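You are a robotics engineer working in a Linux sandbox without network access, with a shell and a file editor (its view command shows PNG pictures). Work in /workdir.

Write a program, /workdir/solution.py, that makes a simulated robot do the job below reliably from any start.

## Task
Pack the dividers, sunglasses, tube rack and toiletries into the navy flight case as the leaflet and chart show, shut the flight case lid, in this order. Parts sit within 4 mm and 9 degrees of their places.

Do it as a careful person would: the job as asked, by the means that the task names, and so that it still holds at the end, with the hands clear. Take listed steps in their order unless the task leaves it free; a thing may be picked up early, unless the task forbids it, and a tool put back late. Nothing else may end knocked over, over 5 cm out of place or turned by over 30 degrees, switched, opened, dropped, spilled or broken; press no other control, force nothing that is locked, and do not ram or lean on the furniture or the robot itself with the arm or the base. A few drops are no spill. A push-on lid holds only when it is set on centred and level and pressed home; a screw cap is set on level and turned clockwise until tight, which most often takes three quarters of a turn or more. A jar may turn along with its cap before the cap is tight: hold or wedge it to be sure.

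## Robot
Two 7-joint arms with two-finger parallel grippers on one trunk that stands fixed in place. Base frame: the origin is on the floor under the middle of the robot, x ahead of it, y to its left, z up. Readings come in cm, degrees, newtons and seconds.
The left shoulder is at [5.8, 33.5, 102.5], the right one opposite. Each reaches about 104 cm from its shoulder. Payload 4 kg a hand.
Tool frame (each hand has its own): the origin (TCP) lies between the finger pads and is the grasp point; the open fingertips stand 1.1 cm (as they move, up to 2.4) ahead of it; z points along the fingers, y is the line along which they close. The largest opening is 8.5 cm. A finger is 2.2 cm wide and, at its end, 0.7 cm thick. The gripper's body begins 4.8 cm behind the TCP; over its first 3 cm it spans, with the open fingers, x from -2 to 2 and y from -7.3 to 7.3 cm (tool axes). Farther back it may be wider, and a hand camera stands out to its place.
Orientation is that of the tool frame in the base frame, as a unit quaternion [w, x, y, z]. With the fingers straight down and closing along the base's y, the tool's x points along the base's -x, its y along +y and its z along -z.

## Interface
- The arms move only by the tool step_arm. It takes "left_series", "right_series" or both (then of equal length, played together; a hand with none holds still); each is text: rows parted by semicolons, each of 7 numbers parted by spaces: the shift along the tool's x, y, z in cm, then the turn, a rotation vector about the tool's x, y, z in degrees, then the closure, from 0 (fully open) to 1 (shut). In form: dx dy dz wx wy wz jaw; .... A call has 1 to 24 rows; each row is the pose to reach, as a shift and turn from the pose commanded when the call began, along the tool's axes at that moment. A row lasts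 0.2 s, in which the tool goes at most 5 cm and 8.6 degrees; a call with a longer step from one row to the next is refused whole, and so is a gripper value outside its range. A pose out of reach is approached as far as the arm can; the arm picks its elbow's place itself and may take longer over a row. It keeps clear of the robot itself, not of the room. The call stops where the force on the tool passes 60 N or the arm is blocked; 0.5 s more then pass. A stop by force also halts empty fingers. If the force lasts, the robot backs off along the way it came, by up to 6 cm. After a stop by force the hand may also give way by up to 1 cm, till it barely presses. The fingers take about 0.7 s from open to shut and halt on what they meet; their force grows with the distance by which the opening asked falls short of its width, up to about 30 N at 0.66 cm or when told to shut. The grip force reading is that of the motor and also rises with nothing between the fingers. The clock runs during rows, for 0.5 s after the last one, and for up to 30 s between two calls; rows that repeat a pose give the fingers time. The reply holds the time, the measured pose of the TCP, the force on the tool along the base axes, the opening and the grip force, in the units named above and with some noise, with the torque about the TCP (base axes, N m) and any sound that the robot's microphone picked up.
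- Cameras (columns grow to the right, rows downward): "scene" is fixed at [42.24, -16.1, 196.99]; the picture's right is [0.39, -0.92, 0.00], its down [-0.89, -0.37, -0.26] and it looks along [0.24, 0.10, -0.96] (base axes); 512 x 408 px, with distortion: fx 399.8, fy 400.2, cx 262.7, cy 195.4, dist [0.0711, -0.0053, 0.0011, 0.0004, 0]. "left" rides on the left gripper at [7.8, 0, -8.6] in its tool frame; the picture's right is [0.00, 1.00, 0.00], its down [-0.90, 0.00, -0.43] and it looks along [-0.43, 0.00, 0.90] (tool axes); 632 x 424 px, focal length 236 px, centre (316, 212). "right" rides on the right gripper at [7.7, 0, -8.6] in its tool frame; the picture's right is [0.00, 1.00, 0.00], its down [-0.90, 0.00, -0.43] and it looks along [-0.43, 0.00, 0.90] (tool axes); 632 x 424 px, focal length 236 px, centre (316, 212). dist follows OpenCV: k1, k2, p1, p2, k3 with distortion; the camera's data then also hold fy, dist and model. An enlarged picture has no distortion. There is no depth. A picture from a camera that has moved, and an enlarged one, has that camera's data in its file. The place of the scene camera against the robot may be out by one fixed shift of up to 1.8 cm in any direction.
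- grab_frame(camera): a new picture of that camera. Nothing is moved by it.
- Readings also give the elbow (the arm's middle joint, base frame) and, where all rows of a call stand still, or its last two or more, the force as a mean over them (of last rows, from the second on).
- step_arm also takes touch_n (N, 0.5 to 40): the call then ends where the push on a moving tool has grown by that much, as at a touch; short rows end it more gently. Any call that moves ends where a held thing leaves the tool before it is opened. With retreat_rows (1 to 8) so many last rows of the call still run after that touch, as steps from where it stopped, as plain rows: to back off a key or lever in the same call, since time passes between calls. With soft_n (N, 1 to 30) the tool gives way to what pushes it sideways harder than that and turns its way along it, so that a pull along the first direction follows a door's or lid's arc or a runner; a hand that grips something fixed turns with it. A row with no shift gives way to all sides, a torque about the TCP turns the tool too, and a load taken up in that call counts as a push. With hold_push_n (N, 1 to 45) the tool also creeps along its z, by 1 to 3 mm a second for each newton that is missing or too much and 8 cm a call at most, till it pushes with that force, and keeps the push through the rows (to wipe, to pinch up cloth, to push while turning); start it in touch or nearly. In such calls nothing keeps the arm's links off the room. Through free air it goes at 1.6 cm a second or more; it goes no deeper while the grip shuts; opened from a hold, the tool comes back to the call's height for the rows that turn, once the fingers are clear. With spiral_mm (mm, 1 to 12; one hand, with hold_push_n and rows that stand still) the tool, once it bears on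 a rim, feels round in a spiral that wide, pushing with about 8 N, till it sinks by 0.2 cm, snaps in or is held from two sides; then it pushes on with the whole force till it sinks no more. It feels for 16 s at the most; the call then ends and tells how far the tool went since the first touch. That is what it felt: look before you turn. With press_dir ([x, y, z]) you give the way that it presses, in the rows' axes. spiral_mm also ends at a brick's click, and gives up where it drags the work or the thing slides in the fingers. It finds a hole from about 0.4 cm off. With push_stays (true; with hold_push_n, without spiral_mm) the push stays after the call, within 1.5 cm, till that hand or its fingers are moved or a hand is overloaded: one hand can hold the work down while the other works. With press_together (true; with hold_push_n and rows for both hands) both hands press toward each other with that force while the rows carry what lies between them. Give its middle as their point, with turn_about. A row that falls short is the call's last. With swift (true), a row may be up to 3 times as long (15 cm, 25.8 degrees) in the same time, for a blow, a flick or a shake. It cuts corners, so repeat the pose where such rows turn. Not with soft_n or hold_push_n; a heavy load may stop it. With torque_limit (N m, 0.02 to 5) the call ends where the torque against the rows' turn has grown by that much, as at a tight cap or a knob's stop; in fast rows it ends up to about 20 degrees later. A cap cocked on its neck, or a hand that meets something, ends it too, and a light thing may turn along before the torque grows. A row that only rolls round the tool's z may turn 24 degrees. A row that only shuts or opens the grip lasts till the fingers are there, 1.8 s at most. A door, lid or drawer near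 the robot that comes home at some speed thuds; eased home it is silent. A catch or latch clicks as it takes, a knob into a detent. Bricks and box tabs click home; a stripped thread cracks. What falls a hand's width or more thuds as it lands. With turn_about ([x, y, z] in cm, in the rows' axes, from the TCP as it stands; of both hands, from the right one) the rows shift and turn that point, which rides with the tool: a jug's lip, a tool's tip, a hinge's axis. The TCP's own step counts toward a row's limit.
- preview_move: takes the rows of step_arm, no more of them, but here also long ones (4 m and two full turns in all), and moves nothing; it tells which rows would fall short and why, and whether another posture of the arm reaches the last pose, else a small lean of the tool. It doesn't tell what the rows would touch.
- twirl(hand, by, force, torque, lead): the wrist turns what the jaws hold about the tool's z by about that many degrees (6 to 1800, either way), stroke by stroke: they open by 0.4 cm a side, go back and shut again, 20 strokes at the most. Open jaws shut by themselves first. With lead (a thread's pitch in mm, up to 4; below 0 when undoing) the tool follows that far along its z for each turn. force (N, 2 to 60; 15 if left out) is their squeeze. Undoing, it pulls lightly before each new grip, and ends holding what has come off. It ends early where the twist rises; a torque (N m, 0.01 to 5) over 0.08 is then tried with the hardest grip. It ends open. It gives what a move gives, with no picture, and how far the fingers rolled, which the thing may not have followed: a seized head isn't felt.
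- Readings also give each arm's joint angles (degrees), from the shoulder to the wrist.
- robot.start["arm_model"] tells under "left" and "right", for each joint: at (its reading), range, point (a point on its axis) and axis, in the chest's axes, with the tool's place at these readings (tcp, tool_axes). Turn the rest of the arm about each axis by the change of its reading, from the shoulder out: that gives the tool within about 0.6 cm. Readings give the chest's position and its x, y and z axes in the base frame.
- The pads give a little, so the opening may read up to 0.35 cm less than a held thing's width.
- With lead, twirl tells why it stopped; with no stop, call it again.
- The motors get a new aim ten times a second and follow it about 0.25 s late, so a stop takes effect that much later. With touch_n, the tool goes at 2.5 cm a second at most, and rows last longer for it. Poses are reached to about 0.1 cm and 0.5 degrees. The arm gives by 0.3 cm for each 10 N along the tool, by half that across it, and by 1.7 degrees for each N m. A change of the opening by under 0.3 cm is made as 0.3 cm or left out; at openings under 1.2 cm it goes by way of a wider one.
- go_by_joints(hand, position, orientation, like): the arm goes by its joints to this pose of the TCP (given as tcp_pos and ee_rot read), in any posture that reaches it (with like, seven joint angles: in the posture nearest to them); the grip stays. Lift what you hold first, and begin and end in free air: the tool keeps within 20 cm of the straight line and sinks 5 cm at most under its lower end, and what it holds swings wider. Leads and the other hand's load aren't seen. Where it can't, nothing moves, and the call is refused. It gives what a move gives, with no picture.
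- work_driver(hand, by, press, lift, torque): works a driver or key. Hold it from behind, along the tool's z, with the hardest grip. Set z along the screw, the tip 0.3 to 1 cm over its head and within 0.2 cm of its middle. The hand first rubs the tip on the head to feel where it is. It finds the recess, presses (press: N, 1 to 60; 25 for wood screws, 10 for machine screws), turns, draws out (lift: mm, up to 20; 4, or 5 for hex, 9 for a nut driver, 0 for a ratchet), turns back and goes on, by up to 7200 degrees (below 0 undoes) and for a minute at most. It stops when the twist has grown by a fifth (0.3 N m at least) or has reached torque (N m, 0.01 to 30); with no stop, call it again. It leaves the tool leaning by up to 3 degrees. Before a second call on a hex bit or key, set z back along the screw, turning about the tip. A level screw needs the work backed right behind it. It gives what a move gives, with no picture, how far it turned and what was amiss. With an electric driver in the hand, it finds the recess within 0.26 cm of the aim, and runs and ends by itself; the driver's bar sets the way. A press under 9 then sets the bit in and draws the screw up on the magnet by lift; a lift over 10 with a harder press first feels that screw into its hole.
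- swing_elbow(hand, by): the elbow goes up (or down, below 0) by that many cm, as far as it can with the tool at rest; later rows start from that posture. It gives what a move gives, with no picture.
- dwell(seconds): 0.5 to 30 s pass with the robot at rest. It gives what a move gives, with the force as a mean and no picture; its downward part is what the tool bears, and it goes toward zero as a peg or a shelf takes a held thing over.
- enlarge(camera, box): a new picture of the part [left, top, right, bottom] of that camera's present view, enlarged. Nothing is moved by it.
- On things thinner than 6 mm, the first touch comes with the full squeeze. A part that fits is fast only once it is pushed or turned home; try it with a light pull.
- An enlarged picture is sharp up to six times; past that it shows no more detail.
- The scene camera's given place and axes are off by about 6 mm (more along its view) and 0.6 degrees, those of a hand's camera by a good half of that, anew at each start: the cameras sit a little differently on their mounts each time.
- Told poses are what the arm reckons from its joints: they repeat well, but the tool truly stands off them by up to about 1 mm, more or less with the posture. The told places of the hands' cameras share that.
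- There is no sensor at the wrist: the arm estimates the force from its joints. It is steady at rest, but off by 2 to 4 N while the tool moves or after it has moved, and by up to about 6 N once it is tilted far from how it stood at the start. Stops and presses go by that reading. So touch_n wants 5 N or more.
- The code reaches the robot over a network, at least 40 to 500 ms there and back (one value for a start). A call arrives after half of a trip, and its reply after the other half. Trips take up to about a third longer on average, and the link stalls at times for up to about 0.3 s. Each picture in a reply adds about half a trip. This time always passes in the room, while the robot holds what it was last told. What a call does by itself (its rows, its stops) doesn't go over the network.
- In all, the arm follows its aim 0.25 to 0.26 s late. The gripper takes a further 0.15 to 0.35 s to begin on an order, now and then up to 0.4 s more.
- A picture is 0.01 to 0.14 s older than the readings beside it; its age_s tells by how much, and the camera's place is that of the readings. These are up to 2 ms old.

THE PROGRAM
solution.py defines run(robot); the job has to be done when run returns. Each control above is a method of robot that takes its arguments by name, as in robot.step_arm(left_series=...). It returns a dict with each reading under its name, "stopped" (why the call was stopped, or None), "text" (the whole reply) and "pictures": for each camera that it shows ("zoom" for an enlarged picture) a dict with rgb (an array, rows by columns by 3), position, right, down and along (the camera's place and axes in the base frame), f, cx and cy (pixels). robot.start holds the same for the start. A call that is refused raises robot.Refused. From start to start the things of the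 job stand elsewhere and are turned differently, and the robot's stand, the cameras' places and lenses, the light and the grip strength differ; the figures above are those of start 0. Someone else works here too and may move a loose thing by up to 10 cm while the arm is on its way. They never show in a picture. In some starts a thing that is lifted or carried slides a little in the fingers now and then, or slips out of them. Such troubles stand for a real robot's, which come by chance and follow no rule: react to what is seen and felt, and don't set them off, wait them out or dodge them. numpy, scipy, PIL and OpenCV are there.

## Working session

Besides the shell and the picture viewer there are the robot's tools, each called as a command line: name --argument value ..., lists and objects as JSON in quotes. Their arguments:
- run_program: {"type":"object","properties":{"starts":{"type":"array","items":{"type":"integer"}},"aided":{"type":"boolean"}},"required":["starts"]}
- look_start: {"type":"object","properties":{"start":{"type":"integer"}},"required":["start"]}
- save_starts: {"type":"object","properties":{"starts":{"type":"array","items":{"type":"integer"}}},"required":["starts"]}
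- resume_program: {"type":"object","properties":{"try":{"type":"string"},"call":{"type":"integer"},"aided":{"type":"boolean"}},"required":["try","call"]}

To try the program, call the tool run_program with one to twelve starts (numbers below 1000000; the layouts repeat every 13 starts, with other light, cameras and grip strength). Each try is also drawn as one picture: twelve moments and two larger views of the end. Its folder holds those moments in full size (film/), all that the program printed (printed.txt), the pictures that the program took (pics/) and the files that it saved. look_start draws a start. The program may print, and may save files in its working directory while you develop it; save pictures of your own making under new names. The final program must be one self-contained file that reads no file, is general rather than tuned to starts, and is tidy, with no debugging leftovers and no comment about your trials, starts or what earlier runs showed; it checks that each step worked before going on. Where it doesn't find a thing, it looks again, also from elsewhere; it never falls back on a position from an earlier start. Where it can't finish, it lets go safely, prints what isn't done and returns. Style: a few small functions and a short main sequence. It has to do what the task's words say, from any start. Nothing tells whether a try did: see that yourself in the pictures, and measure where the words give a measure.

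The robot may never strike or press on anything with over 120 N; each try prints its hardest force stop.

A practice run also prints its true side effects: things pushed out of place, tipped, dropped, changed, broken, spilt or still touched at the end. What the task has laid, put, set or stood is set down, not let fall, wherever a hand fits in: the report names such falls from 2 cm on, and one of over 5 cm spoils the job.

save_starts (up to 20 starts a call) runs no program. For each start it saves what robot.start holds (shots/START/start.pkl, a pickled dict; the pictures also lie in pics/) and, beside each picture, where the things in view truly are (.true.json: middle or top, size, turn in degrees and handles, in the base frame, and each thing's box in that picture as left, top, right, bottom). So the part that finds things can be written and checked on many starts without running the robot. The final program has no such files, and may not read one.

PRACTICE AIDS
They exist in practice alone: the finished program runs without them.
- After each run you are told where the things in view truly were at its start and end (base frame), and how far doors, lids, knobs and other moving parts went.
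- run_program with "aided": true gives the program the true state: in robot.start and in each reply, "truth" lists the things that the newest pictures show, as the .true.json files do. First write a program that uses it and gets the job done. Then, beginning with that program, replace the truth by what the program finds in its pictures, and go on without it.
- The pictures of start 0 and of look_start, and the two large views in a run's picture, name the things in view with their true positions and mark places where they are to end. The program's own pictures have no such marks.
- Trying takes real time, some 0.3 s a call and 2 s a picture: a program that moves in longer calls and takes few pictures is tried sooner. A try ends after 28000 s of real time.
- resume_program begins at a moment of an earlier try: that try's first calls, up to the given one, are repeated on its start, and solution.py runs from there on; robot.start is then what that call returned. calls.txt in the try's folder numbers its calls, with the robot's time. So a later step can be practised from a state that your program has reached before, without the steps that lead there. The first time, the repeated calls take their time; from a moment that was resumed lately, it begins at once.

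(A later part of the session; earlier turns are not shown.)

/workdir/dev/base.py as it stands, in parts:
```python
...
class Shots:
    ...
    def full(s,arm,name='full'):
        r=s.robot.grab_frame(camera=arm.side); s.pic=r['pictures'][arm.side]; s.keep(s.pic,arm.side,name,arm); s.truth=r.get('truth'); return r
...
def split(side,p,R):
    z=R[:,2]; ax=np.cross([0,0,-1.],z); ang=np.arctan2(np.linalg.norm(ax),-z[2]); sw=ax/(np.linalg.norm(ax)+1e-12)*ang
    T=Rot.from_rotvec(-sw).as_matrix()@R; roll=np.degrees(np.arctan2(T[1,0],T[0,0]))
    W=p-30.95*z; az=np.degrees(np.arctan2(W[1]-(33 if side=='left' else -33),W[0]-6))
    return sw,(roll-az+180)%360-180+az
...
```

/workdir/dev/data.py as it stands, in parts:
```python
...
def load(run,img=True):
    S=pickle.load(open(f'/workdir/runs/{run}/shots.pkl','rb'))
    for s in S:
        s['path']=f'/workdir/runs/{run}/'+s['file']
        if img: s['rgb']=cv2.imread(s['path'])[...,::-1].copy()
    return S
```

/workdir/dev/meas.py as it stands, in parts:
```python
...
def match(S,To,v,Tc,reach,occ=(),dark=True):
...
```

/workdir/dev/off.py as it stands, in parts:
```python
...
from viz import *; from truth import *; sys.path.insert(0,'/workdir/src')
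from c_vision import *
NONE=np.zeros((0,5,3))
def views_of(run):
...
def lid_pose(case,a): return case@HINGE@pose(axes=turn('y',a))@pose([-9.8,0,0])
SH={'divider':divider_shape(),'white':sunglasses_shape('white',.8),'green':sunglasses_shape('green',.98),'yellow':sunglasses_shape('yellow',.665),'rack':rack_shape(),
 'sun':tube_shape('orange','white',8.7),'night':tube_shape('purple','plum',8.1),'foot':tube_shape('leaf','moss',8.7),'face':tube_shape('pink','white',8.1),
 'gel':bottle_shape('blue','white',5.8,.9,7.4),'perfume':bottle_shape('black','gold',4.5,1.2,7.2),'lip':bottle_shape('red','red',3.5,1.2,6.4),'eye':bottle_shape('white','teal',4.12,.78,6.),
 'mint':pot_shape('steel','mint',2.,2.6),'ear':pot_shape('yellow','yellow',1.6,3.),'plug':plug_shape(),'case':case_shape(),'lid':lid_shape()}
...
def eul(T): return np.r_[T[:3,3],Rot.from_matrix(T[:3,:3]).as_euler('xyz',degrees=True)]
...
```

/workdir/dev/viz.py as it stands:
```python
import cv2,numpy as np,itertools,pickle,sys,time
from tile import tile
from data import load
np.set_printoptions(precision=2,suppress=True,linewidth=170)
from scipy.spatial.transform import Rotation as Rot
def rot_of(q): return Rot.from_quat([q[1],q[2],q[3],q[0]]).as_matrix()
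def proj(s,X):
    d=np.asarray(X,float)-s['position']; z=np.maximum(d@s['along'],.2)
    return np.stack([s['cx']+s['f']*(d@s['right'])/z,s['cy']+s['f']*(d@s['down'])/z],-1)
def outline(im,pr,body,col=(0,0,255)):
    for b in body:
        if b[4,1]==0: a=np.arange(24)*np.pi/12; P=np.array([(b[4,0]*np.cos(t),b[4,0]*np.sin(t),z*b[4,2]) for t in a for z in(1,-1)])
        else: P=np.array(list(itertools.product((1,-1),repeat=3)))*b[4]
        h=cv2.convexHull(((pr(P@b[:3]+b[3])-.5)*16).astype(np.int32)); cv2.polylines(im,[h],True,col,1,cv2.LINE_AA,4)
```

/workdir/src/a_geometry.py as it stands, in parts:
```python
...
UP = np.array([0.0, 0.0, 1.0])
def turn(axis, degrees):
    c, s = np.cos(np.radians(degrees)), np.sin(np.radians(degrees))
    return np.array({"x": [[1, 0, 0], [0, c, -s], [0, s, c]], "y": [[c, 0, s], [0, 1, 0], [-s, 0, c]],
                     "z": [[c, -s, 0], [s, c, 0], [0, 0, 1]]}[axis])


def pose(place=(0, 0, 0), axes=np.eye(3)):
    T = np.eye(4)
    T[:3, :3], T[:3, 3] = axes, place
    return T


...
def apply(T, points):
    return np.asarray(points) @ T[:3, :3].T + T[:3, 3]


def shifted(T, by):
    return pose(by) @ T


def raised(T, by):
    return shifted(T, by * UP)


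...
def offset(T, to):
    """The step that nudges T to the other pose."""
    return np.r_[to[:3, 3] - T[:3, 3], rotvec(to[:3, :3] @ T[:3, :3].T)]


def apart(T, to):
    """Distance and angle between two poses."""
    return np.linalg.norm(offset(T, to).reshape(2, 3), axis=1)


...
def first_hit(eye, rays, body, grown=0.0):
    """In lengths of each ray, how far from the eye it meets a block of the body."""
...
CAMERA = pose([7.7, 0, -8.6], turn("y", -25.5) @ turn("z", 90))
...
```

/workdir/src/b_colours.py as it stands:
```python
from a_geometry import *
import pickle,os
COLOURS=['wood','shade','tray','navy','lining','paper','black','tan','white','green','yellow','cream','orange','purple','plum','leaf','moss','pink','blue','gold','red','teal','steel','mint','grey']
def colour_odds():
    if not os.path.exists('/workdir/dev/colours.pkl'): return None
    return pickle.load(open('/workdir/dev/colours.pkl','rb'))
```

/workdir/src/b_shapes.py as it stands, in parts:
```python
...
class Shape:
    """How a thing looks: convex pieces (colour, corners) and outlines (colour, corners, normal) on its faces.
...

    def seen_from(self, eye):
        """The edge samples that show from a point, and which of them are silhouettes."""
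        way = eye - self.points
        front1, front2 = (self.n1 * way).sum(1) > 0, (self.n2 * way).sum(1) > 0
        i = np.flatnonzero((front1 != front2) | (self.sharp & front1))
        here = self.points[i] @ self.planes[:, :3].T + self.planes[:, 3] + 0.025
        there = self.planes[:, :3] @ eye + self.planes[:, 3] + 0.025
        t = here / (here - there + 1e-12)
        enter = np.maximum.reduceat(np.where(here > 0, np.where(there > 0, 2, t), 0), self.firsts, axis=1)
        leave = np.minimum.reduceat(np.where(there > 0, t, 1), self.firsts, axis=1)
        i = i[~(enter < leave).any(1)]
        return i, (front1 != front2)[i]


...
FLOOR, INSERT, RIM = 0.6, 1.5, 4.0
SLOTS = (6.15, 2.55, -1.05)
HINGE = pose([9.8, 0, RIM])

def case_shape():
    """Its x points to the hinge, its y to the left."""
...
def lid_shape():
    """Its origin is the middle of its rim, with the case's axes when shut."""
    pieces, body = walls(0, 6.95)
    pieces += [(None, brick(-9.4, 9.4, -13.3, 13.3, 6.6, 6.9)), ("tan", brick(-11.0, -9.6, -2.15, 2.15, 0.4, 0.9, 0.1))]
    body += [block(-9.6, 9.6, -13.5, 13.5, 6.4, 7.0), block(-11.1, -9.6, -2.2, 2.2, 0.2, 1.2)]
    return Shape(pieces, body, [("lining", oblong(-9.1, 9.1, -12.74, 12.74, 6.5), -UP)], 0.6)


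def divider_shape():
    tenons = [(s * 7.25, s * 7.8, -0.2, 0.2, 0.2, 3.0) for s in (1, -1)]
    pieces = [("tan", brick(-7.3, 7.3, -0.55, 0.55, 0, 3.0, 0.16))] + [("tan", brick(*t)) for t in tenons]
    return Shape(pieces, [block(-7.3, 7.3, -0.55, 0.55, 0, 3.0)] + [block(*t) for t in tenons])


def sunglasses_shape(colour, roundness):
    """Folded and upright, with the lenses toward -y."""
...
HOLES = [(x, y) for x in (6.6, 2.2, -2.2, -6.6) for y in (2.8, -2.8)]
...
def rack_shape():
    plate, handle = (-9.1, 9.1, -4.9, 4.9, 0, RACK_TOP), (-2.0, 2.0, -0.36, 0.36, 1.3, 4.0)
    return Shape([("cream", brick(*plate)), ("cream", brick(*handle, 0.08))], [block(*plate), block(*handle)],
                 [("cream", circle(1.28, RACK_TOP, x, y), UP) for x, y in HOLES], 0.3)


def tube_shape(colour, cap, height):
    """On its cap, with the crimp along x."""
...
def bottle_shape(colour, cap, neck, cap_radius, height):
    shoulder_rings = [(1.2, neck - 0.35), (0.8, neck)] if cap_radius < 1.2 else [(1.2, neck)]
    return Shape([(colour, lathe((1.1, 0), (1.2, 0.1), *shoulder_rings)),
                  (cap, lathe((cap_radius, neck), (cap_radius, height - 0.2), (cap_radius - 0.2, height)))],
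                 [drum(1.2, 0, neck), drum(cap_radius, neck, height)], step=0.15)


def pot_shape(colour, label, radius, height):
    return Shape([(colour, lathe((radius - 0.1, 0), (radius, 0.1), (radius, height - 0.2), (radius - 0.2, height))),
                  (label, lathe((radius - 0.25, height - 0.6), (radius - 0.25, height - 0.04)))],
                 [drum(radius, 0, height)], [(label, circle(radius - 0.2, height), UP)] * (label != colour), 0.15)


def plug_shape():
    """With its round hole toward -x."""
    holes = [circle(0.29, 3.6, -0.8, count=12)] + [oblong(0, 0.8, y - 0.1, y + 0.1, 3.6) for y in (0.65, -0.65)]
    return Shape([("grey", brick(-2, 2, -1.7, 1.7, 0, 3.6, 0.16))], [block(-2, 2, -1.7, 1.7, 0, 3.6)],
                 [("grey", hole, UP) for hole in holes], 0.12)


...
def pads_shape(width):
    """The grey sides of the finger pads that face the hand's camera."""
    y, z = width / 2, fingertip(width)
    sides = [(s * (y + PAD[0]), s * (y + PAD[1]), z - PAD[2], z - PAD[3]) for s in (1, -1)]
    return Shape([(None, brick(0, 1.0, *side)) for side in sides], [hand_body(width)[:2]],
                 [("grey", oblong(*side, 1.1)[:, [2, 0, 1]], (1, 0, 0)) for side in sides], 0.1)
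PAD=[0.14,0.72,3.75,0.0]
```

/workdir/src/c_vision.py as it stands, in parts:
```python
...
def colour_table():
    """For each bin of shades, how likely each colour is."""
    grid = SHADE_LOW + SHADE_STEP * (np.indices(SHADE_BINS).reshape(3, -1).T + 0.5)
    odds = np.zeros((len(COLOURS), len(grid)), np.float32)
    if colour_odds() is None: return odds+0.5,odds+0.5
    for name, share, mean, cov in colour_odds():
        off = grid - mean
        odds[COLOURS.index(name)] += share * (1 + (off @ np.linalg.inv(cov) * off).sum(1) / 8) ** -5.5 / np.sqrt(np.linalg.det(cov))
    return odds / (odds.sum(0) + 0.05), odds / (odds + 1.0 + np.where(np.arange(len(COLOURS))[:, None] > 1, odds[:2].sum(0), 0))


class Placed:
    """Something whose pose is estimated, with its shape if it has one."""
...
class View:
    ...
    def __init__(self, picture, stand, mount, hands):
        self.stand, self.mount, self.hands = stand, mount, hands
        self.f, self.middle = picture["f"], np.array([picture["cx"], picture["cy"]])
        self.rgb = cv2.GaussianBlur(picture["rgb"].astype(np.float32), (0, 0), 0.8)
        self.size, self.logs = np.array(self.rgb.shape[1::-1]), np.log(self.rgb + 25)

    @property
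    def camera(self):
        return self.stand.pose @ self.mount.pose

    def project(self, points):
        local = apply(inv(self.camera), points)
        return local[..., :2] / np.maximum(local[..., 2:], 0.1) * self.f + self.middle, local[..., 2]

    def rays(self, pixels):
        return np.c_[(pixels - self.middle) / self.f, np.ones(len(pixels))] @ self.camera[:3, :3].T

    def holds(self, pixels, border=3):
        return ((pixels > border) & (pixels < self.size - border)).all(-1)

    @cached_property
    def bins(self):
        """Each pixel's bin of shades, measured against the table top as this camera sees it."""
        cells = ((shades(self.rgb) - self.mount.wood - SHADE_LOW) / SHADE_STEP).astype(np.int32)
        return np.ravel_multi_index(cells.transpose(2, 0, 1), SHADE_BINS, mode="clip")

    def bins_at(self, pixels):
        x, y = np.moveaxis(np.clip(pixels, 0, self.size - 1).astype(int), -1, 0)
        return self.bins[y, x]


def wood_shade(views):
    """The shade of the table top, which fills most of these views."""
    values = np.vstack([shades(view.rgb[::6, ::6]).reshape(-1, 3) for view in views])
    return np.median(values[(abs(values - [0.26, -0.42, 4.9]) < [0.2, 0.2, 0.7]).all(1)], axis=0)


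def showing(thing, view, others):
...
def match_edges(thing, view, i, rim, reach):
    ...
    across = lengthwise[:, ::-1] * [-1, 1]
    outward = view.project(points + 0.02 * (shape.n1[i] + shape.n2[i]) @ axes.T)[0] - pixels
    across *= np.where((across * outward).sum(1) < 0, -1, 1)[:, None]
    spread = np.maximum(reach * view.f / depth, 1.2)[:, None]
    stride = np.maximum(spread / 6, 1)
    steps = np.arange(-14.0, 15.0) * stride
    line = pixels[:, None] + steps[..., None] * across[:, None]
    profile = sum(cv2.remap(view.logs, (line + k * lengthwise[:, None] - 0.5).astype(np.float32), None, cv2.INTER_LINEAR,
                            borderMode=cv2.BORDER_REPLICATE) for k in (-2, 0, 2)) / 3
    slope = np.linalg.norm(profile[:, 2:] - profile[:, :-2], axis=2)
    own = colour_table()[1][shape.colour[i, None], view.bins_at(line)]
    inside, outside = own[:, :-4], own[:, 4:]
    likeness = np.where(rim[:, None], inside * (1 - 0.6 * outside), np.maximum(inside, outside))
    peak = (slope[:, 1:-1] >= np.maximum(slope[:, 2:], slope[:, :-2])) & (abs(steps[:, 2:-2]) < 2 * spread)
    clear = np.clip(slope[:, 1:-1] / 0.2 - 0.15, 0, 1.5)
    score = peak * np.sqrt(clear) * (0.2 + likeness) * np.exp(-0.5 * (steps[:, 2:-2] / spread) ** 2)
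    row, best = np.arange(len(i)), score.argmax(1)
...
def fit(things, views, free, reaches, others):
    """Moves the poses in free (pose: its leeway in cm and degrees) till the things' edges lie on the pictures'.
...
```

View /workdir/v/a.png

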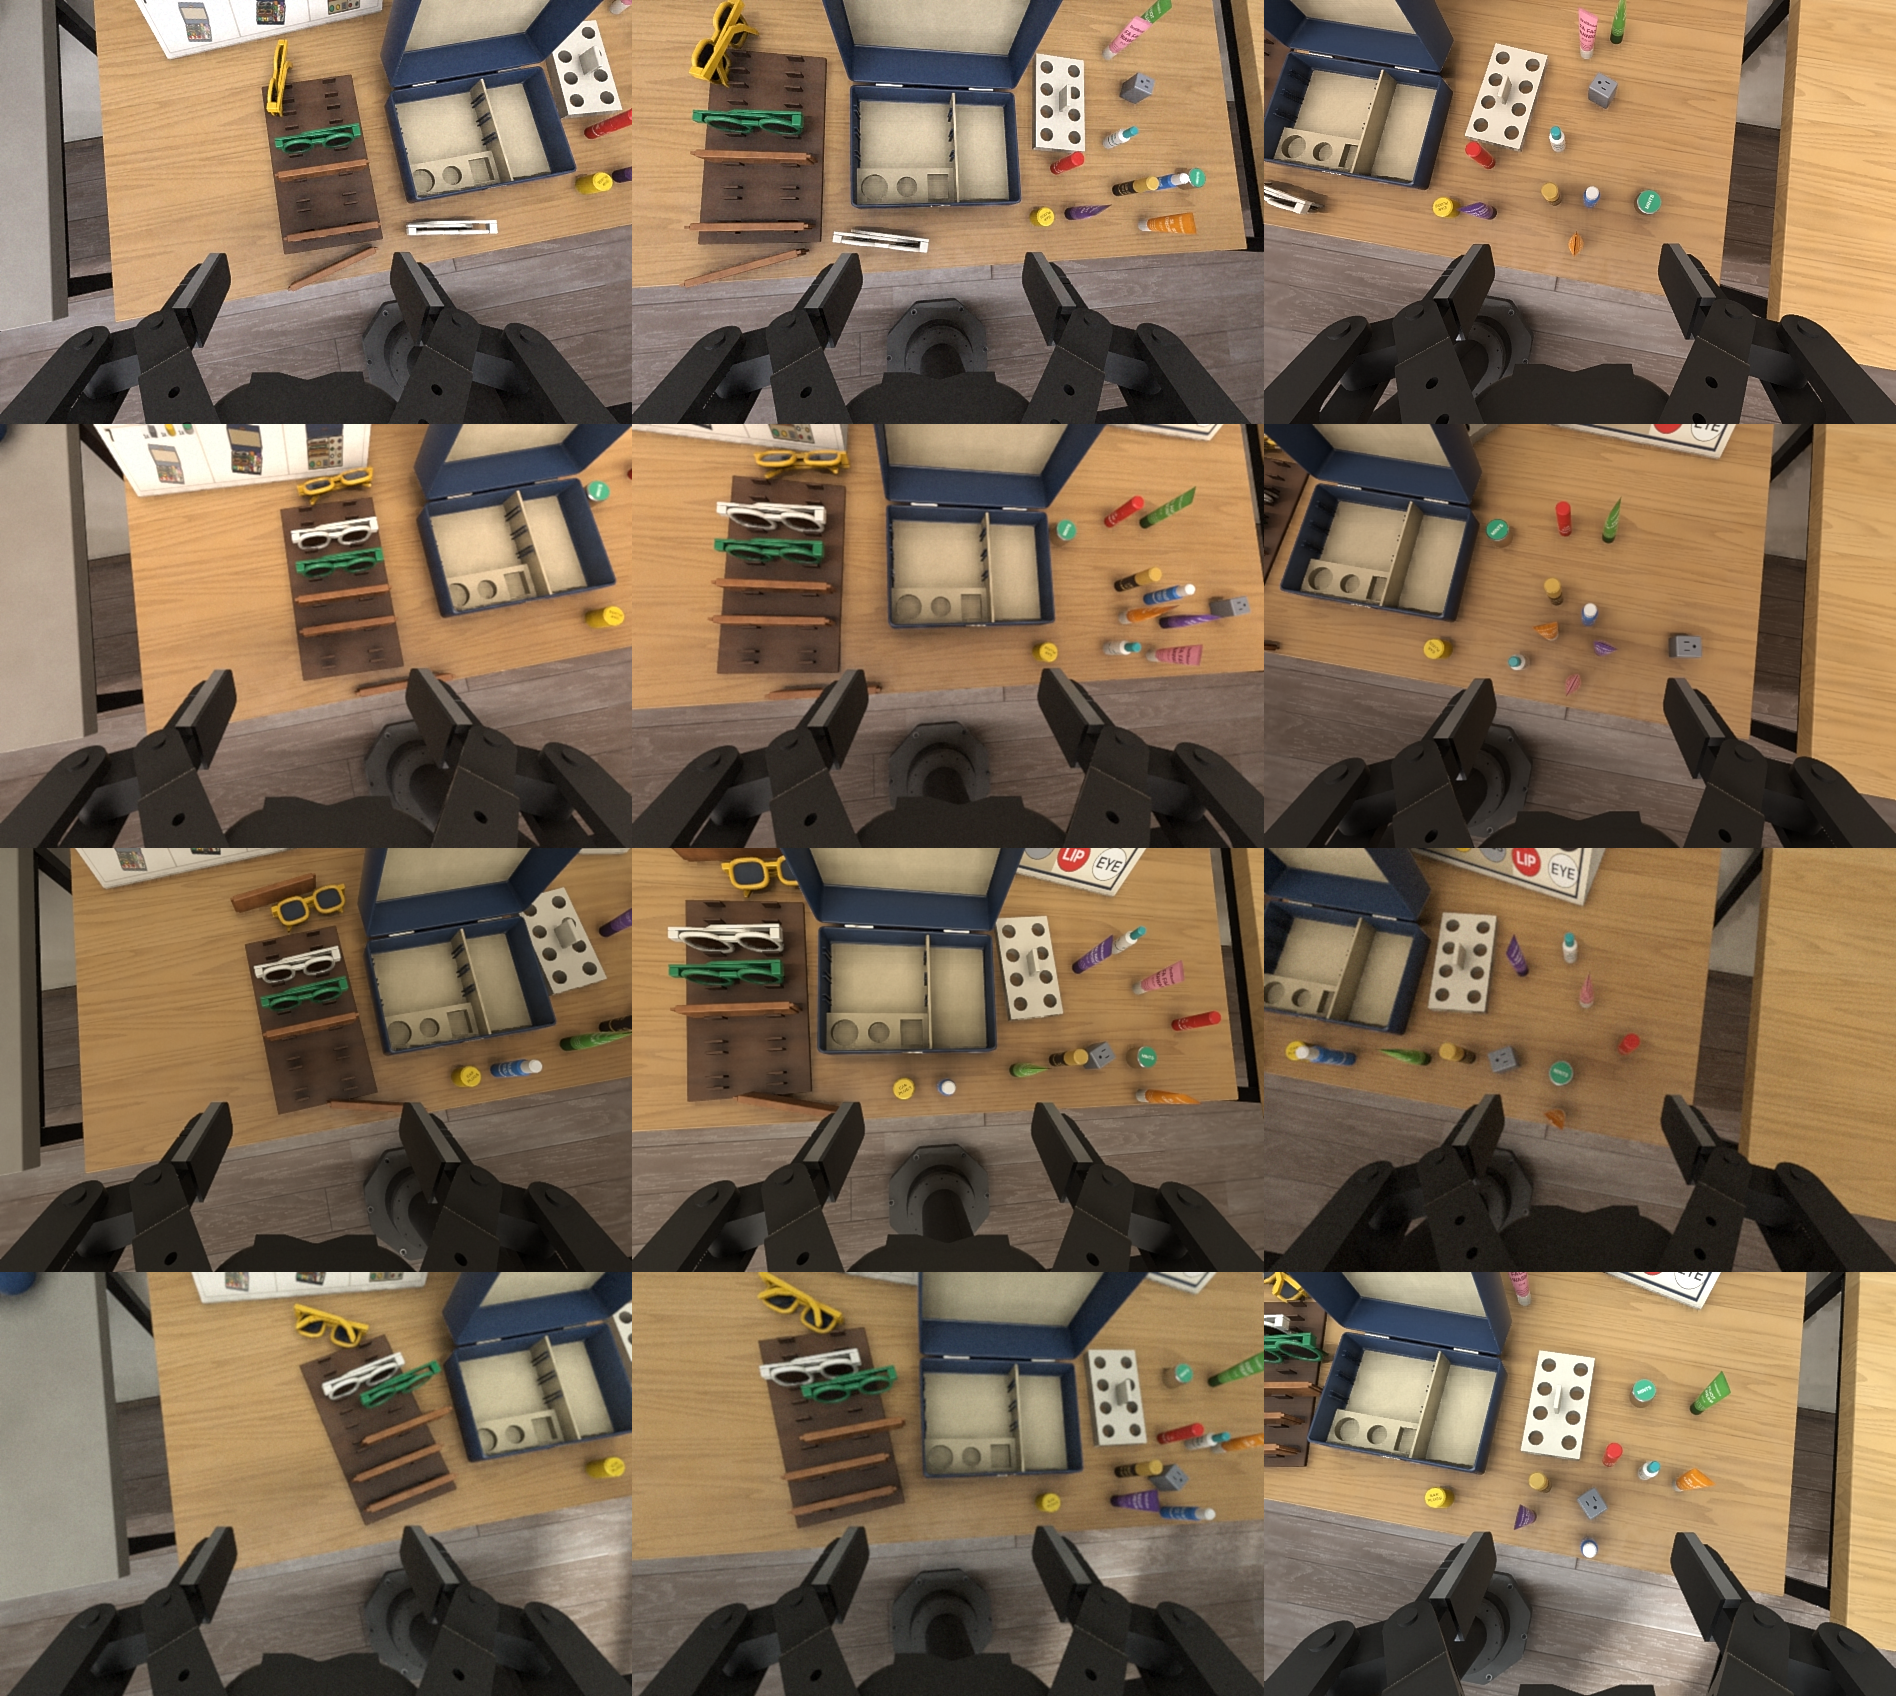

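```bash
cd /workdir/src; python - <<'E'
s=open('b_shapes.py').read()
s=s.replace("(s * (y + PAD[0]), s * (y + PAD[1]), z - PAD[2], z - PAD[3])","(s * (y + 0.172), s * (y + 0.68), z - 3.66, z - 0.245)").replace("PAD=[0.14,0.72,3.75,0.0]\n","").replace("PAD=[0.14,0.72,3.75,0.0]","")
s=s.replace('''    def seen_from(self, eye):''','''    @cached_property
    def probes(self):
        """Points inside the shape for each of its colours, and points just round it."""
        margin = 0.5 + 0.05 * self.radius
        points = np.random.default_rng(0).uniform(self.corners.min(0) - 2 * margin, self.corners.max(0) + 2 * margin, (12000, 3))
        depths = np.vstack([self.depths(some) for some in np.split(points, 24)])
        colours = np.array([COLOURS.index(colour or "lining") for colour, _ in self.pieces])
        within = colours[len(colours) - 1 - (depths < 0)[:, ::-1].argmax(1)]
        inside = {colour: points[(depths.min(1) < 0) & (within == colour)][:int(12 + 4 * self.radius)] for colour in set(colours)}
        hull = ConvexHull(self.corners).equations
        outside = np.concatenate([(some @ hull[:, :3].T + hull[:, 3]).max(1) for some in np.split(points, 24)])
        return inside, points[abs(outside - margin) < 0.3 * margin][:int(30 + 8 * self.radius)]

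    def seen_from(self, eye):''')
s=s.replace('''def divider_shape():''','''def lid_pose(case, angle):
    return case @ HINGE @ pose(axes=turn("y", angle)) @ pose([-HINGE[0, 3], 0, 0])


def open_case_shape():
    case, lid = case_shape(), lid_shape()
    lid_pieces = [(colour, apply(lid_pose(np.eye(4), LID_OPEN), corners)) for colour, corners in lid.pieces if colour != "tan"]
    return Shape(case.pieces + lid_pieces, [case.body], step=2.0)


def divider_shape():''').replace("HINGE = pose([9.8, 0, RIM])","HINGE, LID_OPEN = pose([9.8, 0, RIM]), 100.0")
open('b_shapes.py','w').write(s)
s=open('c_vision.py').read()
s=s.replace('''        self.rgb = cv2.GaussianBlur(picture["rgb"].astype(np.float32), (0, 0), 0.8)
        self.size, self.logs = np.array(self.rgb.shape[1::-1]), np.log(self.rgb + 25)
''','''        self.picture, self.size = picture["rgb"], np.array(picture["rgb"].shape[1::-1])
        self.logs = (np.log(self.rgb + 25) * 1e4).astype(np.uint16)

    @property
    def rgb(self):
        return cv2.GaussianBlur(self.picture.astype(np.float32), (0, 0), 0.8)
''')
s=s.replace('''borderMode=cv2.BORDER_REPLICATE) for k in (-2, 0, 2)) / 3''','''borderMode=cv2.BORDER_REPLICATE) / np.float32(3e4) for k in (-2, 0, 2))''')
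s=s.replace('''SHADE_BINS, mode="clip")''','''SHADE_BINS, mode="clip").astype(np.int32)''')
s=s.replace('''        return self.bins[y, x]
''','''        return self.bins[y, x]

    def open_depths(self, others):
        """For every fourth pixel, how far the view is clear of the hands and the other blocks."""
        pixels = np.indices(self.size // 4 + 1).transpose(1, 2, 0) * 4.0 + 2
        eye, rays = self.camera[:3, 3], np.array_split(self.rays(pixels.reshape(-1, 2)), 16)
        depths = [np.minimum(first_hit(eye, some, self.hands, 0.3), first_hit(eye, some, others)) for some in rays]
        return np.concatenate(depths).reshape(pixels.shape[:2])
''')
s+='''

class Votes:
    """For each cell of a box of space, how much of each colour the views show in line with it."""

    def __init__(self, views, low, high, step, others):
        self.low, self.step = np.array(low, float), step
        self.size = np.ceil((high - self.low) / step).astype(int)
        layer = self.low + step * np.indices((*self.size[:2], 1)).reshape(3, -1).T
        depths, table = [view.open_depths(others) for view in views], colour_table()[0]
        self.shares = np.zeros((len(COLOURS), self.size[2], len(layer)), np.uint8)
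        for z in range(self.size[2]):
            sums, count = np.zeros((len(layer), len(COLOURS)), np.float32), np.full((len(layer), 1), 0.7)
            for view, clear in zip(views, depths):
                pixels, depth = view.project(layer + z * step * UP)
                i = np.flatnonzero(view.holds(pixels) & (depth > 2))
                i = i[depth[i] < clear[tuple(pixels[i].astype(int).T // 4)] + step]
                sums[i] += table[view.bins_at(pixels[i])]
                count[i] += 1
            self.shares[:, z] = (100 * sums / count).T

    def matches(self, shape, stances):
        """Each stance (a pose at x = y = 0) moved to the cells where it fits best, as (score, pose), best first."""
        inside, around = shape.probes
        area, pad = self.size[0] * self.size[1], int(2 * shape.radius / self.step + 4) * self.size[1]
        shares = {colour: np.pad(self.shares[colour], ((0, 0), (pad, pad))).astype(np.int16) for colour in inside}
        anything = sum(shares.values())
        shares = {colour: share + anything for colour, share in shares.items()}

        def mean(volume, points):
            x, y, z = np.rint((points - self.low * UP) / self.step).astype(int).T
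            keep = (z >= 0) & (z < self.size[2])
            total = np.zeros(area, np.int16)
            for start, level in zip(pad + x[keep] * self.size[1] + y[keep], z[keep]):
                total += volume[level, start:start + area]
            return total.astype(np.float32) / max(keep.sum(), 1)

        found = []
        for stance in stances:
            means = [mean(shares[colour], apply(stance, points)) for colour, points in inside.items()]
            score = (np.sqrt(means[0] * means[-1]) / 2 - mean(anything, apply(stance, around))).reshape(self.size[:2]) / 100
            for _ in range(4):
                x, y = np.unravel_index(score.argmax(), score.shape)
                found.append((score[x, y], shifted(stance, [*(self.low[:2] + self.step * np.array([x, y])), 0])))
                near = int(2.5 / self.step)
                score[max(x - near, 0):x + near + 1, max(y - near, 0):y + near + 1] = -1
        return sorted(found, key=lambda match: -match[0])


def stances(shape, level, rolls, yaws):
    """The shape centred over the origin and resting at a level, rolled about its x and turned in every given way."""
    out = []
    for roll in rolls:
        rest = pose(axes=turn("x", roll)) @ pose(-shape.centre)
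        rest = raised(rest, level - apply(rest, shape.corners)[:, 2].min())
        out += [pose(axes=turn("z", yaw)) @ rest for yaw in yaws]
    return out
'''
s=s.replace('''    return odds / (odds.sum(0) + 0.05), odds''','''    return (odds / (odds.sum(0) + 0.05)).T.copy(), odds''')
open('c_vision.py','w').write(s)
E
cd ../dev; sed -i 's/^def lid_pose.*//' off.py; cat > t_s1.py <<'E'
from off import *
OC=open_case_shape()
def pad_fit(v):
    m=v.mount; hands=v.hands; v.hands=NONE; p=Placed(v.stand.pose,pads_shape(2.38)); res=[]
    for d in itertools.product((-.35,.35),(-.35,0,.35),(0,)):
        m.pose=shifted(CAMERA,d); q=fit([p],[v],{m:[.5]*3+[.05]*3},[.4,.3,.3,.2,.2,.1,.05,.05,.03],NONE)[p][0]; res.append((q,m.pose))
    q,m.pose=max(res,key=lambda r:r[0]); return p,q
G=pickle.load(open('gt.pkl','rb'))
for k in sorted(RUNS):
    V,M=views_of(RUNS[k]); W=[v for v in V if v.name in('tile','case')]; t0=time.time()
    pads=[(v,*pad_fit(v)) for v in V if v.name=='pads']; t1=time.time()
    vo=Votes(W,[40,-50,68],[105,50,104],1.2,NONE); t2=time.time()
    ms=vo.matches(OC,[T for z in (71.6,72.8,74,75.2,76.4) for T in stances(OC,z,[0],range(-60,61,6))]); t3=time.time()
    print(k,[round(p[2],2) for p in pads],[(round(float(s),2),eul(T)[[0,1,2,5]].round(1).tolist()) for s,T in ms[:3]],G[k]['case'][:2,3],np.diff([t0,t1,t2,t3]))
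E
python t_s1.py
```

```text
0 [np.float64(0.73), np.float64(0.74)] [(0.15, [68.4, 5.2, 75.2, 0.0]), (0.15, [67.2, 5.7, 76.4, -6.0]), (0.15, [67.2, 5.7, 75.2, -6.0])] [67.99  4.99] [0.32 0.46 0.08]
1 [np.float64(0.77), np.float64(0.74)] [(0.18, [68.4, 14.8, 75.2, 0.0]), (0.18, [67.2, 14.8, 76.4, 0.0]), (0.17, [68.4, 14.8, 74.0, 0.0])] [68.02 14.96] [0.14 0.43 0.06]
2 [np.float64(0.74), np.float64(0.76)] [(0.17, [72.0, 14.8, 75.2, 0.0]), (0.16, [73.2, 14.8, 74.0, 0.0]), (0.16, [72.0, 15.3, 74.0, -6.0])] [73.   14.97] [0.14 0.44 0.06]
3 [np.float64(0.71), np.float64(0.73)] [(0.15, [68.4, 0.4, 72.8, 0.0]), (0.15, [68.4, 0.4, 74.0, 0.0]), (0.13, [67.2, 0.4, 75.2, 0.0])] [68.02 -0.01] [0.14 0.44 0.06]
4 [np.float64(0.74), np.float64(0.73)] [(0.17, [67.2, 10.5, 76.4, -6.0]), (0.16, [67.2, 10.0, 76.4, 0.0]), (0.15, [68.4, 10.5, 75.2, -6.0])] [68.    9.96] [0.16 0.46 0.06]
5 [np.float64(0.74), np.float64(0.75)] [(0.17, [67.2, 5.2, 76.4, 0.0]), (0.16, [67.2, 5.7, 76.4, -6.0]), (0.14, [68.4, 5.9, 76.4, 6.0])] [68.01  4.98] [0.13 0.43 0.06]
6 [np.float64(0.74), np.float64(0.77)] [(0.15, [67.2, 5.2, 76.4, 0.0]), (0.15, [67.2, 5.2, 75.2, 0.0]), (0.14, [67.2, 5.7, 76.4, -6.0])] [68.    4.97] [0.13 0.39 0.06]
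7 [np.float64(0.7), np.float64(0.71)] [(0.15, [67.2, 5.2, 76.4, 0.0]), (0.14, [67.2, 5.7, 75.2, -6.0]), (0.14, [68.4, 5.7, 76.4, -6.0])] [68.13  4.91] [0.15 0.46 0.06]
8 [np.float64(0.76), np.float64(0.7)] [(0.17, [68.4, 0.4, 74.0, 0.0]), (0.15, [68.4, 0.4, 72.8, 0.0]), (0.15, [68.4, 0.4, 75.2, 0.0])] [68.02  0.03] [0.13 0.38 0.05]
9 [np.float64(0.74), np.float64(0.73)] [(0.16, [67.2, 5.2, 76.4, 0.0]), (0.16, [67.2, 5.7, 76.4, -6.0]), (0.15, [67.2, 5.2, 75.2, 0.0])] [67.99  4.98] [0.13 0.4  0.06]
10 [np.float64(0.74), np.float64(0.71)] [(0.14, [68.4, -0.8, 74.0, 0.0]), (0.14, [68.4, -0.8, 72.8, 0.0]), (0.14, [67.2, 0.4, 75.2, 0.0])] [68.  -0.1] [0.13 0.41 0.06]
11 [np.float64(0.75), np.float64(0.73)] [(0.16, [67.2, 10.5, 75.2, -6.0]), (0.16, [68.4, 10.5, 74.0, -6.0]), (0.16, [68.4, 10.0, 75.2, 0.0])] [68.    9.95] [0.14 0.41 0.06]
12 [np.float64(0.75), np.float64(0.74)] [(0.14, [68.4, -5.6, 74.0, 0.0]), (0.14, [68.4, -5.6, 72.8, 0.0]), (0.13, [68.4, -3.9, 75.2, -6.0])] [67.99 -5.05] [0.14 0.41 0.06]
```

```bash
cd /workdir/src; cat > d_parts.py <<'E'
from c_vision import *
# ---------------------------------------------------------------- the things to pack


class Part(Placed):
    """A thing to pack. Its place is given in its holder, the case or the rack; turns about its z by twin look alike."""

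    def __init__(self, name, kind, shape, place, yaw=0.0, twin=360, holder="case"):
        super().__init__(None, shape)
        self.name, self.kind, self.twin, self.holder = name, kind, twin, holder
        self.place = pose(place, turn("z", yaw))

    def stances(self, level, fallen):
        rolls = {"sunglasses": [0, 60, 90, 120, 180, 240, 270, 300], "divider": [0, 90], "rack": [0]}.get(self.kind, [0, 90] if fallen else [0])
        step = 40 / self.shape.radius
        return [T for roll in rolls for T in stances(self.shape, level, [roll], np.arange(0, 360 if roll else max(self.twin, 1), min(step, 15)))]


def packing_list():
    """The parts in the leaflet's order, with their places as the chart shows them."""
    divider = divider_shape()
    parts = [Part("divider", "divider", divider, (x, 5.2, FLOOR), -90, 180) for x in SLOTS]
    parts += [Part(f"{colour} sunglasses", "sunglasses", sunglasses_shape(colour, roundness), (x, 5.2, FLOOR), -90)
              for colour, roundness, x in (("white", 0.8, 7.95), ("green", 0.98, 4.35), ("yellow", 0.665, 0.75))]
    parts.append(Part("tube rack", "rack", rack_shape(), (0, -8.1, FLOOR), 0, 180))
    tubes = {"sun cream": ("orange", "white", 8.7), "night cream": ("purple", "plum", 8.1),
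             "foot cream": ("leaf", "moss", 8.7), "face wash": ("pink", "white", 8.1)}
    bottles = {"hand gel": ("blue", "white", 5.8, 0.9, 7.4), "perfume": ("black", "gold", 4.5, 1.2, 7.2),
               "lip balm": ("red", "red", 3.5, 1.2, 6.4), "eye drops": ("white", "teal", 4.12, 0.78, 6.0)}
    parts += [Part(name, "tube", tube_shape(*look), (*hole, RACK_FLOOR), 90, 180, "rack") for (name, look), hole in zip(tubes.items(), HOLES)]
    parts += [Part(name, "bottle", bottle_shape(*look), (*hole, RACK_FLOOR), 0, 0, "rack") for (name, look), hole in zip(bottles.items(), HOLES[4:])]
    return parts + [Part("plug", "plug", plug_shape(), (-6.1, 0, FLOOR)),
                    Part("earplug pot", "pot", pot_shape("yellow", "yellow", 1.6, 3.0), (-6.1, 5.2, FLOOR), 0, 0),
                    Part("mint tin", "pot", pot_shape("steel", "mint", 2.0, 2.6), (-6.1, 10.4, FLOOR), 0, 0)]
RACK_FLOOR=0.0

COARSE, FINE = (0.6, 0.5, 0.4, 0.3, 0.3, 0.2, 0.15, 0.1, 0.1), (0.25, 0.2, 0.15, 0.1, 0.1, 0.06)
LOOSE, FLAT = [1, 1, 0.4, 5, 5, 10], [1, 1, 1, 0.01, 0.01, 5]
NOTHING = np.zeros((0, 5, 3))


def bodies(things):
    return np.concatenate([NOTHING] + [thing.body for thing in things if thing.pose is not None])


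def facing(views, thing):
    """The views that have some of the thing in them."""
    def has(view):
        pixel, depth = view.project(apply(thing.pose, thing.shape.centre))
        return depth > 0 and view.holds(pixel, -0.6 * thing.shape.radius * view.f / depth)
    return [view for view in views if has(view)]


def best_fits(shape, matches, views, others, leeway, count, reaches=COARSE):
    """Fits the shape to the edges from each of the best distinct matches: (worth, pose), best first."""
    tried, results = [], []
    for score, T in matches:
        if len(tried) == count or score < 0.35 * matches[0][0]:
            break
        if all(np.linalg.norm(apply(T, shape.centre) - apply(other, shape.centre)) > 1.5 or apart(T, other)[1] > 25 for other in tried):
            thing = Placed(T, shape)
            quality = fit([thing], facing(views, thing), {thing: leeway}, reaches, others)[thing][0]
            tried.append(T)
            results.append((quality, thing.pose, score))
    return sorted(results, key=lambda result: -result[0])
E
cd ../dev; sed -i 's/from c_vision import/from d_parts import/' off.py; cat > t_s2.py <<'E'
from off import *
OC=open_case_shape()
def pad_fit(v):
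    m=v.mount; v.hands=NONE; p=Placed(v.stand.pose,pads_shape(2.38)); res=[]
    for d in itertools.product((-.35,.35),(-.35,0,.35),(0,)):
        m.pose=shifted(CAMERA,d); q=fit([p],[v],{m:[.5]*3+[.05]*3},[.4,.3,.3,.2,.2,.1,.05,.05,.03],NONE)[p][0]; res.append((q,m.pose))
    q,m.pose=max(res,key=lambda r:r[0]); return p,q
G=pickle.load(open('gt.pkl','rb')); out={}
for k in sorted(RUNS):
    V,M=views_of(RUNS[k]); W=[v for v in V if v.name in('tile','case')]; t0=time.time()
    pads=[(v,*pad_fit(v)) for v in V if v.name=='pads']
    vo=Votes(W,[40,-50,68],[105,50,104],1.2,NONE)
    ms=vo.matches(OC,[pose([0,0,z],turn('z',a)) for z in (71.6,72.8,74,75.2,76.4) for a in range(-60,61,6)]); t1=time.time()
    C=Placed(None,SH['case']); res=[]
    for s,T in ms[:10]:
        C.pose=T; q=fit([C],facing(W,C),{C:[2,2,2,.01,.01,8]},[1.5,1.5,1.2,1.2,1,.8,.6,.5,.4,.3,.2,.2],NONE)[C][0]; res.append((q,C.pose))
    C.pose=max(res,key=lambda r:r[0])[1]; t2=time.time()
    print(k,np.round([r[0] for r in res],2),eul(C.pose)[[0,1,2,5]])
    q=fit([C]+[p[1] for p in pads],W+[p[0] for p in pads],{C:[2,2,2,.01,.01,8],**{m:[.4]*3+[.6]*3 for m in M.values()}},[.5,.5,.4,.4,.3,.3,.2,.2,.15,.1,.1,.1],NONE)
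    print('   ',np.round([v[0] for v in q.values()],2),eul(C.pose)[[0,1,2,5]],*[offset(G[k]['mounts'][s],m.pose) for s,m in M.items()],np.diff([t0,t1,t2,time.time()]))
    out[k]=dict(case=C.pose,mounts={s:m.pose for s,m in M.items()})
pickle.dump(out,open('cal.pkl','wb'))
E
python t_s2.py
```

```text
0 [0.5  0.5  0.5  0.5  0.5  0.51 0.5  0.5  0.51 0.5 ] [68.14  5.29 73.9   0.15]
    [0.63 0.66 0.48] [67.94  5.01 73.75  0.02] [-0.09 -0.46 -0.09 -0.61  0.06 -0.38] [-0.08  0.04  0.22  0.07 -0.11 -0.  ] [0.76 5.35 0.71]
1 [0.46 0.46 0.46 0.46 0.46 0.46 0.45 0.46 0.46 0.45] [68.06 14.95 74.08 -0.13]
    [0.56 0.76 0.59] [68.01 14.95 74.03  0.02] [ 0.1  -0.02  0.03 -0.04 -0.15 -0.06] [ 0.15 -0.02 -0.57 -0.22  0.08 -0.34] [0.57 4.86 0.71]
2 [0.42 0.42 0.42 0.42 0.42 0.42 0.42 0.41 0.19 0.25] [73.04 15.05 73.9  -0.23]
    [0.59 0.66 0.6 ] [73.2  15.07 73.73  0.08] [-0.03 -0.02  0.2   0.17  0.03  0.01] [ 0.29 -0.04  0.01 -0.16 -0.4   0.11] [0.59 4.45 0.68]
3 [0.5 0.5 0.5 0.5 0.5 0.5 0.5 0.5 0.5 0.5] [68.13 -0.02 73.87  0.46]
    [0.61 0.66 0.74] [68.01 -0.02 73.82  0.05] [ 0.05  0.04  0.11  0.05 -0.19  0.01] [-0.09  0.04  0.09  0.03  0.04 -0.1 ] [0.63 6.29 0.81]
4 [0.56 0.56 0.56 0.56 0.56 0.56 0.56 0.56 0.25 0.56] [68.12  9.91 73.96 -0.12]
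    [0.61 0.75 0.71] [68.    9.95 73.9   0.06] [ 0.04 -0.02  0.   -0.   -0.08 -0.04] [-0.01 -0.03  0.05 -0.02 -0.05  0.  ] [0.6  5.72 0.82]
5 [0.52 0.52 0.52 0.52 0.52 0.52 0.52 0.52 0.52 0.52] [67.97  5.   73.72 -0.01]
    [0.62 0.73 0.68] [68.09  4.92 73.84 -0.  ] [-0.1   0.08  0.11  0.07  0.14  0.04] [-0.07  0.1   0.18  0.07  0.06  0.  ] [0.66 6.05 0.78]
6 [0.54 0.54 0.54 0.55 0.55 0.55 0.55 0.55 0.55 0.54] [68.01  4.87 74.01 -0.06]
    [0.62 0.75 0.56] [67.93  4.94 74.1  -0.01] [-0.02  0.07 -0.   -0.06  0.04  0.13] [ 0.06 -0.06 -0.18 -0.14 -0.03  0.04] [0.6  5.9  0.78]
7 [0.48 0.48 0.48 0.48 0.48 0.48 0.48 0.48 0.48 0.48] [68.09  4.86 73.74 -0.3 ]
    [0.63 0.58 0.71] [68.17  4.9  73.84 -0.08] [-0.99 -0.29  0.66 -0.46  0.66 -0.61] [ 0.03  0.07  0.09 -0.08 -0.11  0.22] [0.64 6.16 0.78]
8 [0.44 0.44 0.44 0.44 0.44 0.44 0.44 0.44 0.44 0.44] [68.44 -0.32 73.79  0.06]
    [0.61 0.6  0.72] [68.22 -0.09 73.86  0.07] [ 0.21  0.01  0.15  0.01 -0.15 -0.  ] [-0.03  0.11 -0.04 -0.02  0.14 -0.04] [0.67 6.13 0.72]
9 [0.54 0.54 0.54 0.54 0.54 0.54 0.54 0.54 0.54 0.54] [68.04  5.02 74.14 -0.03]
    [0.59 0.7  0.63] [68.09  4.95 73.93  0.1 ] [-0.03 -0.1   0.15 -0.11  0.05 -0.15] [ 0.03  0.03  0.15 -0.    0.02 -0.1 ] [0.61 5.55 0.76]
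10 [0.41 0.4  0.41 0.41 0.41 0.41 0.41 0.41 0.41 0.41] [67.9  -0.46 73.89 -0.15]
    [0.6  0.54 0.73] [68.04 -0.05 73.72 -0.01] [ 0.1   0.04  0.04  0.17 -0.23  0.02] [-0.1   0.25 -0.    0.24  0.03  0.3 ] [0.62 5.84 0.79]
11 [0.51 0.51 0.51 0.52 0.51 0.52 0.51 0.51 0.52 0.51] [68.14  9.92 74.02 -0.09]
    [0.61 0.76 0.75] [67.96  9.97 73.95  0.04] [ 0.04 -0.02  0.02 -0.03 -0.12 -0.01] [ 0.   -0.03 -0.01  0.01 -0.05  0.02] [0.6  5.65 0.7 ]
12 [0.47 0.47 0.47 0.47 0.47 0.47 0.47 0.47 0.47 0.47] [68.26 -5.09 74.14  0.04]
    [0.57 0.75 0.74] [67.87 -5.15 73.82 -0.12] [-0.09 -0.02  0.15 -0.19 -0.03  0.15] [ 0.08 -0.09  0.01 -0.19 -0.36 -0.06] [0.59 6.03 0.72]
```

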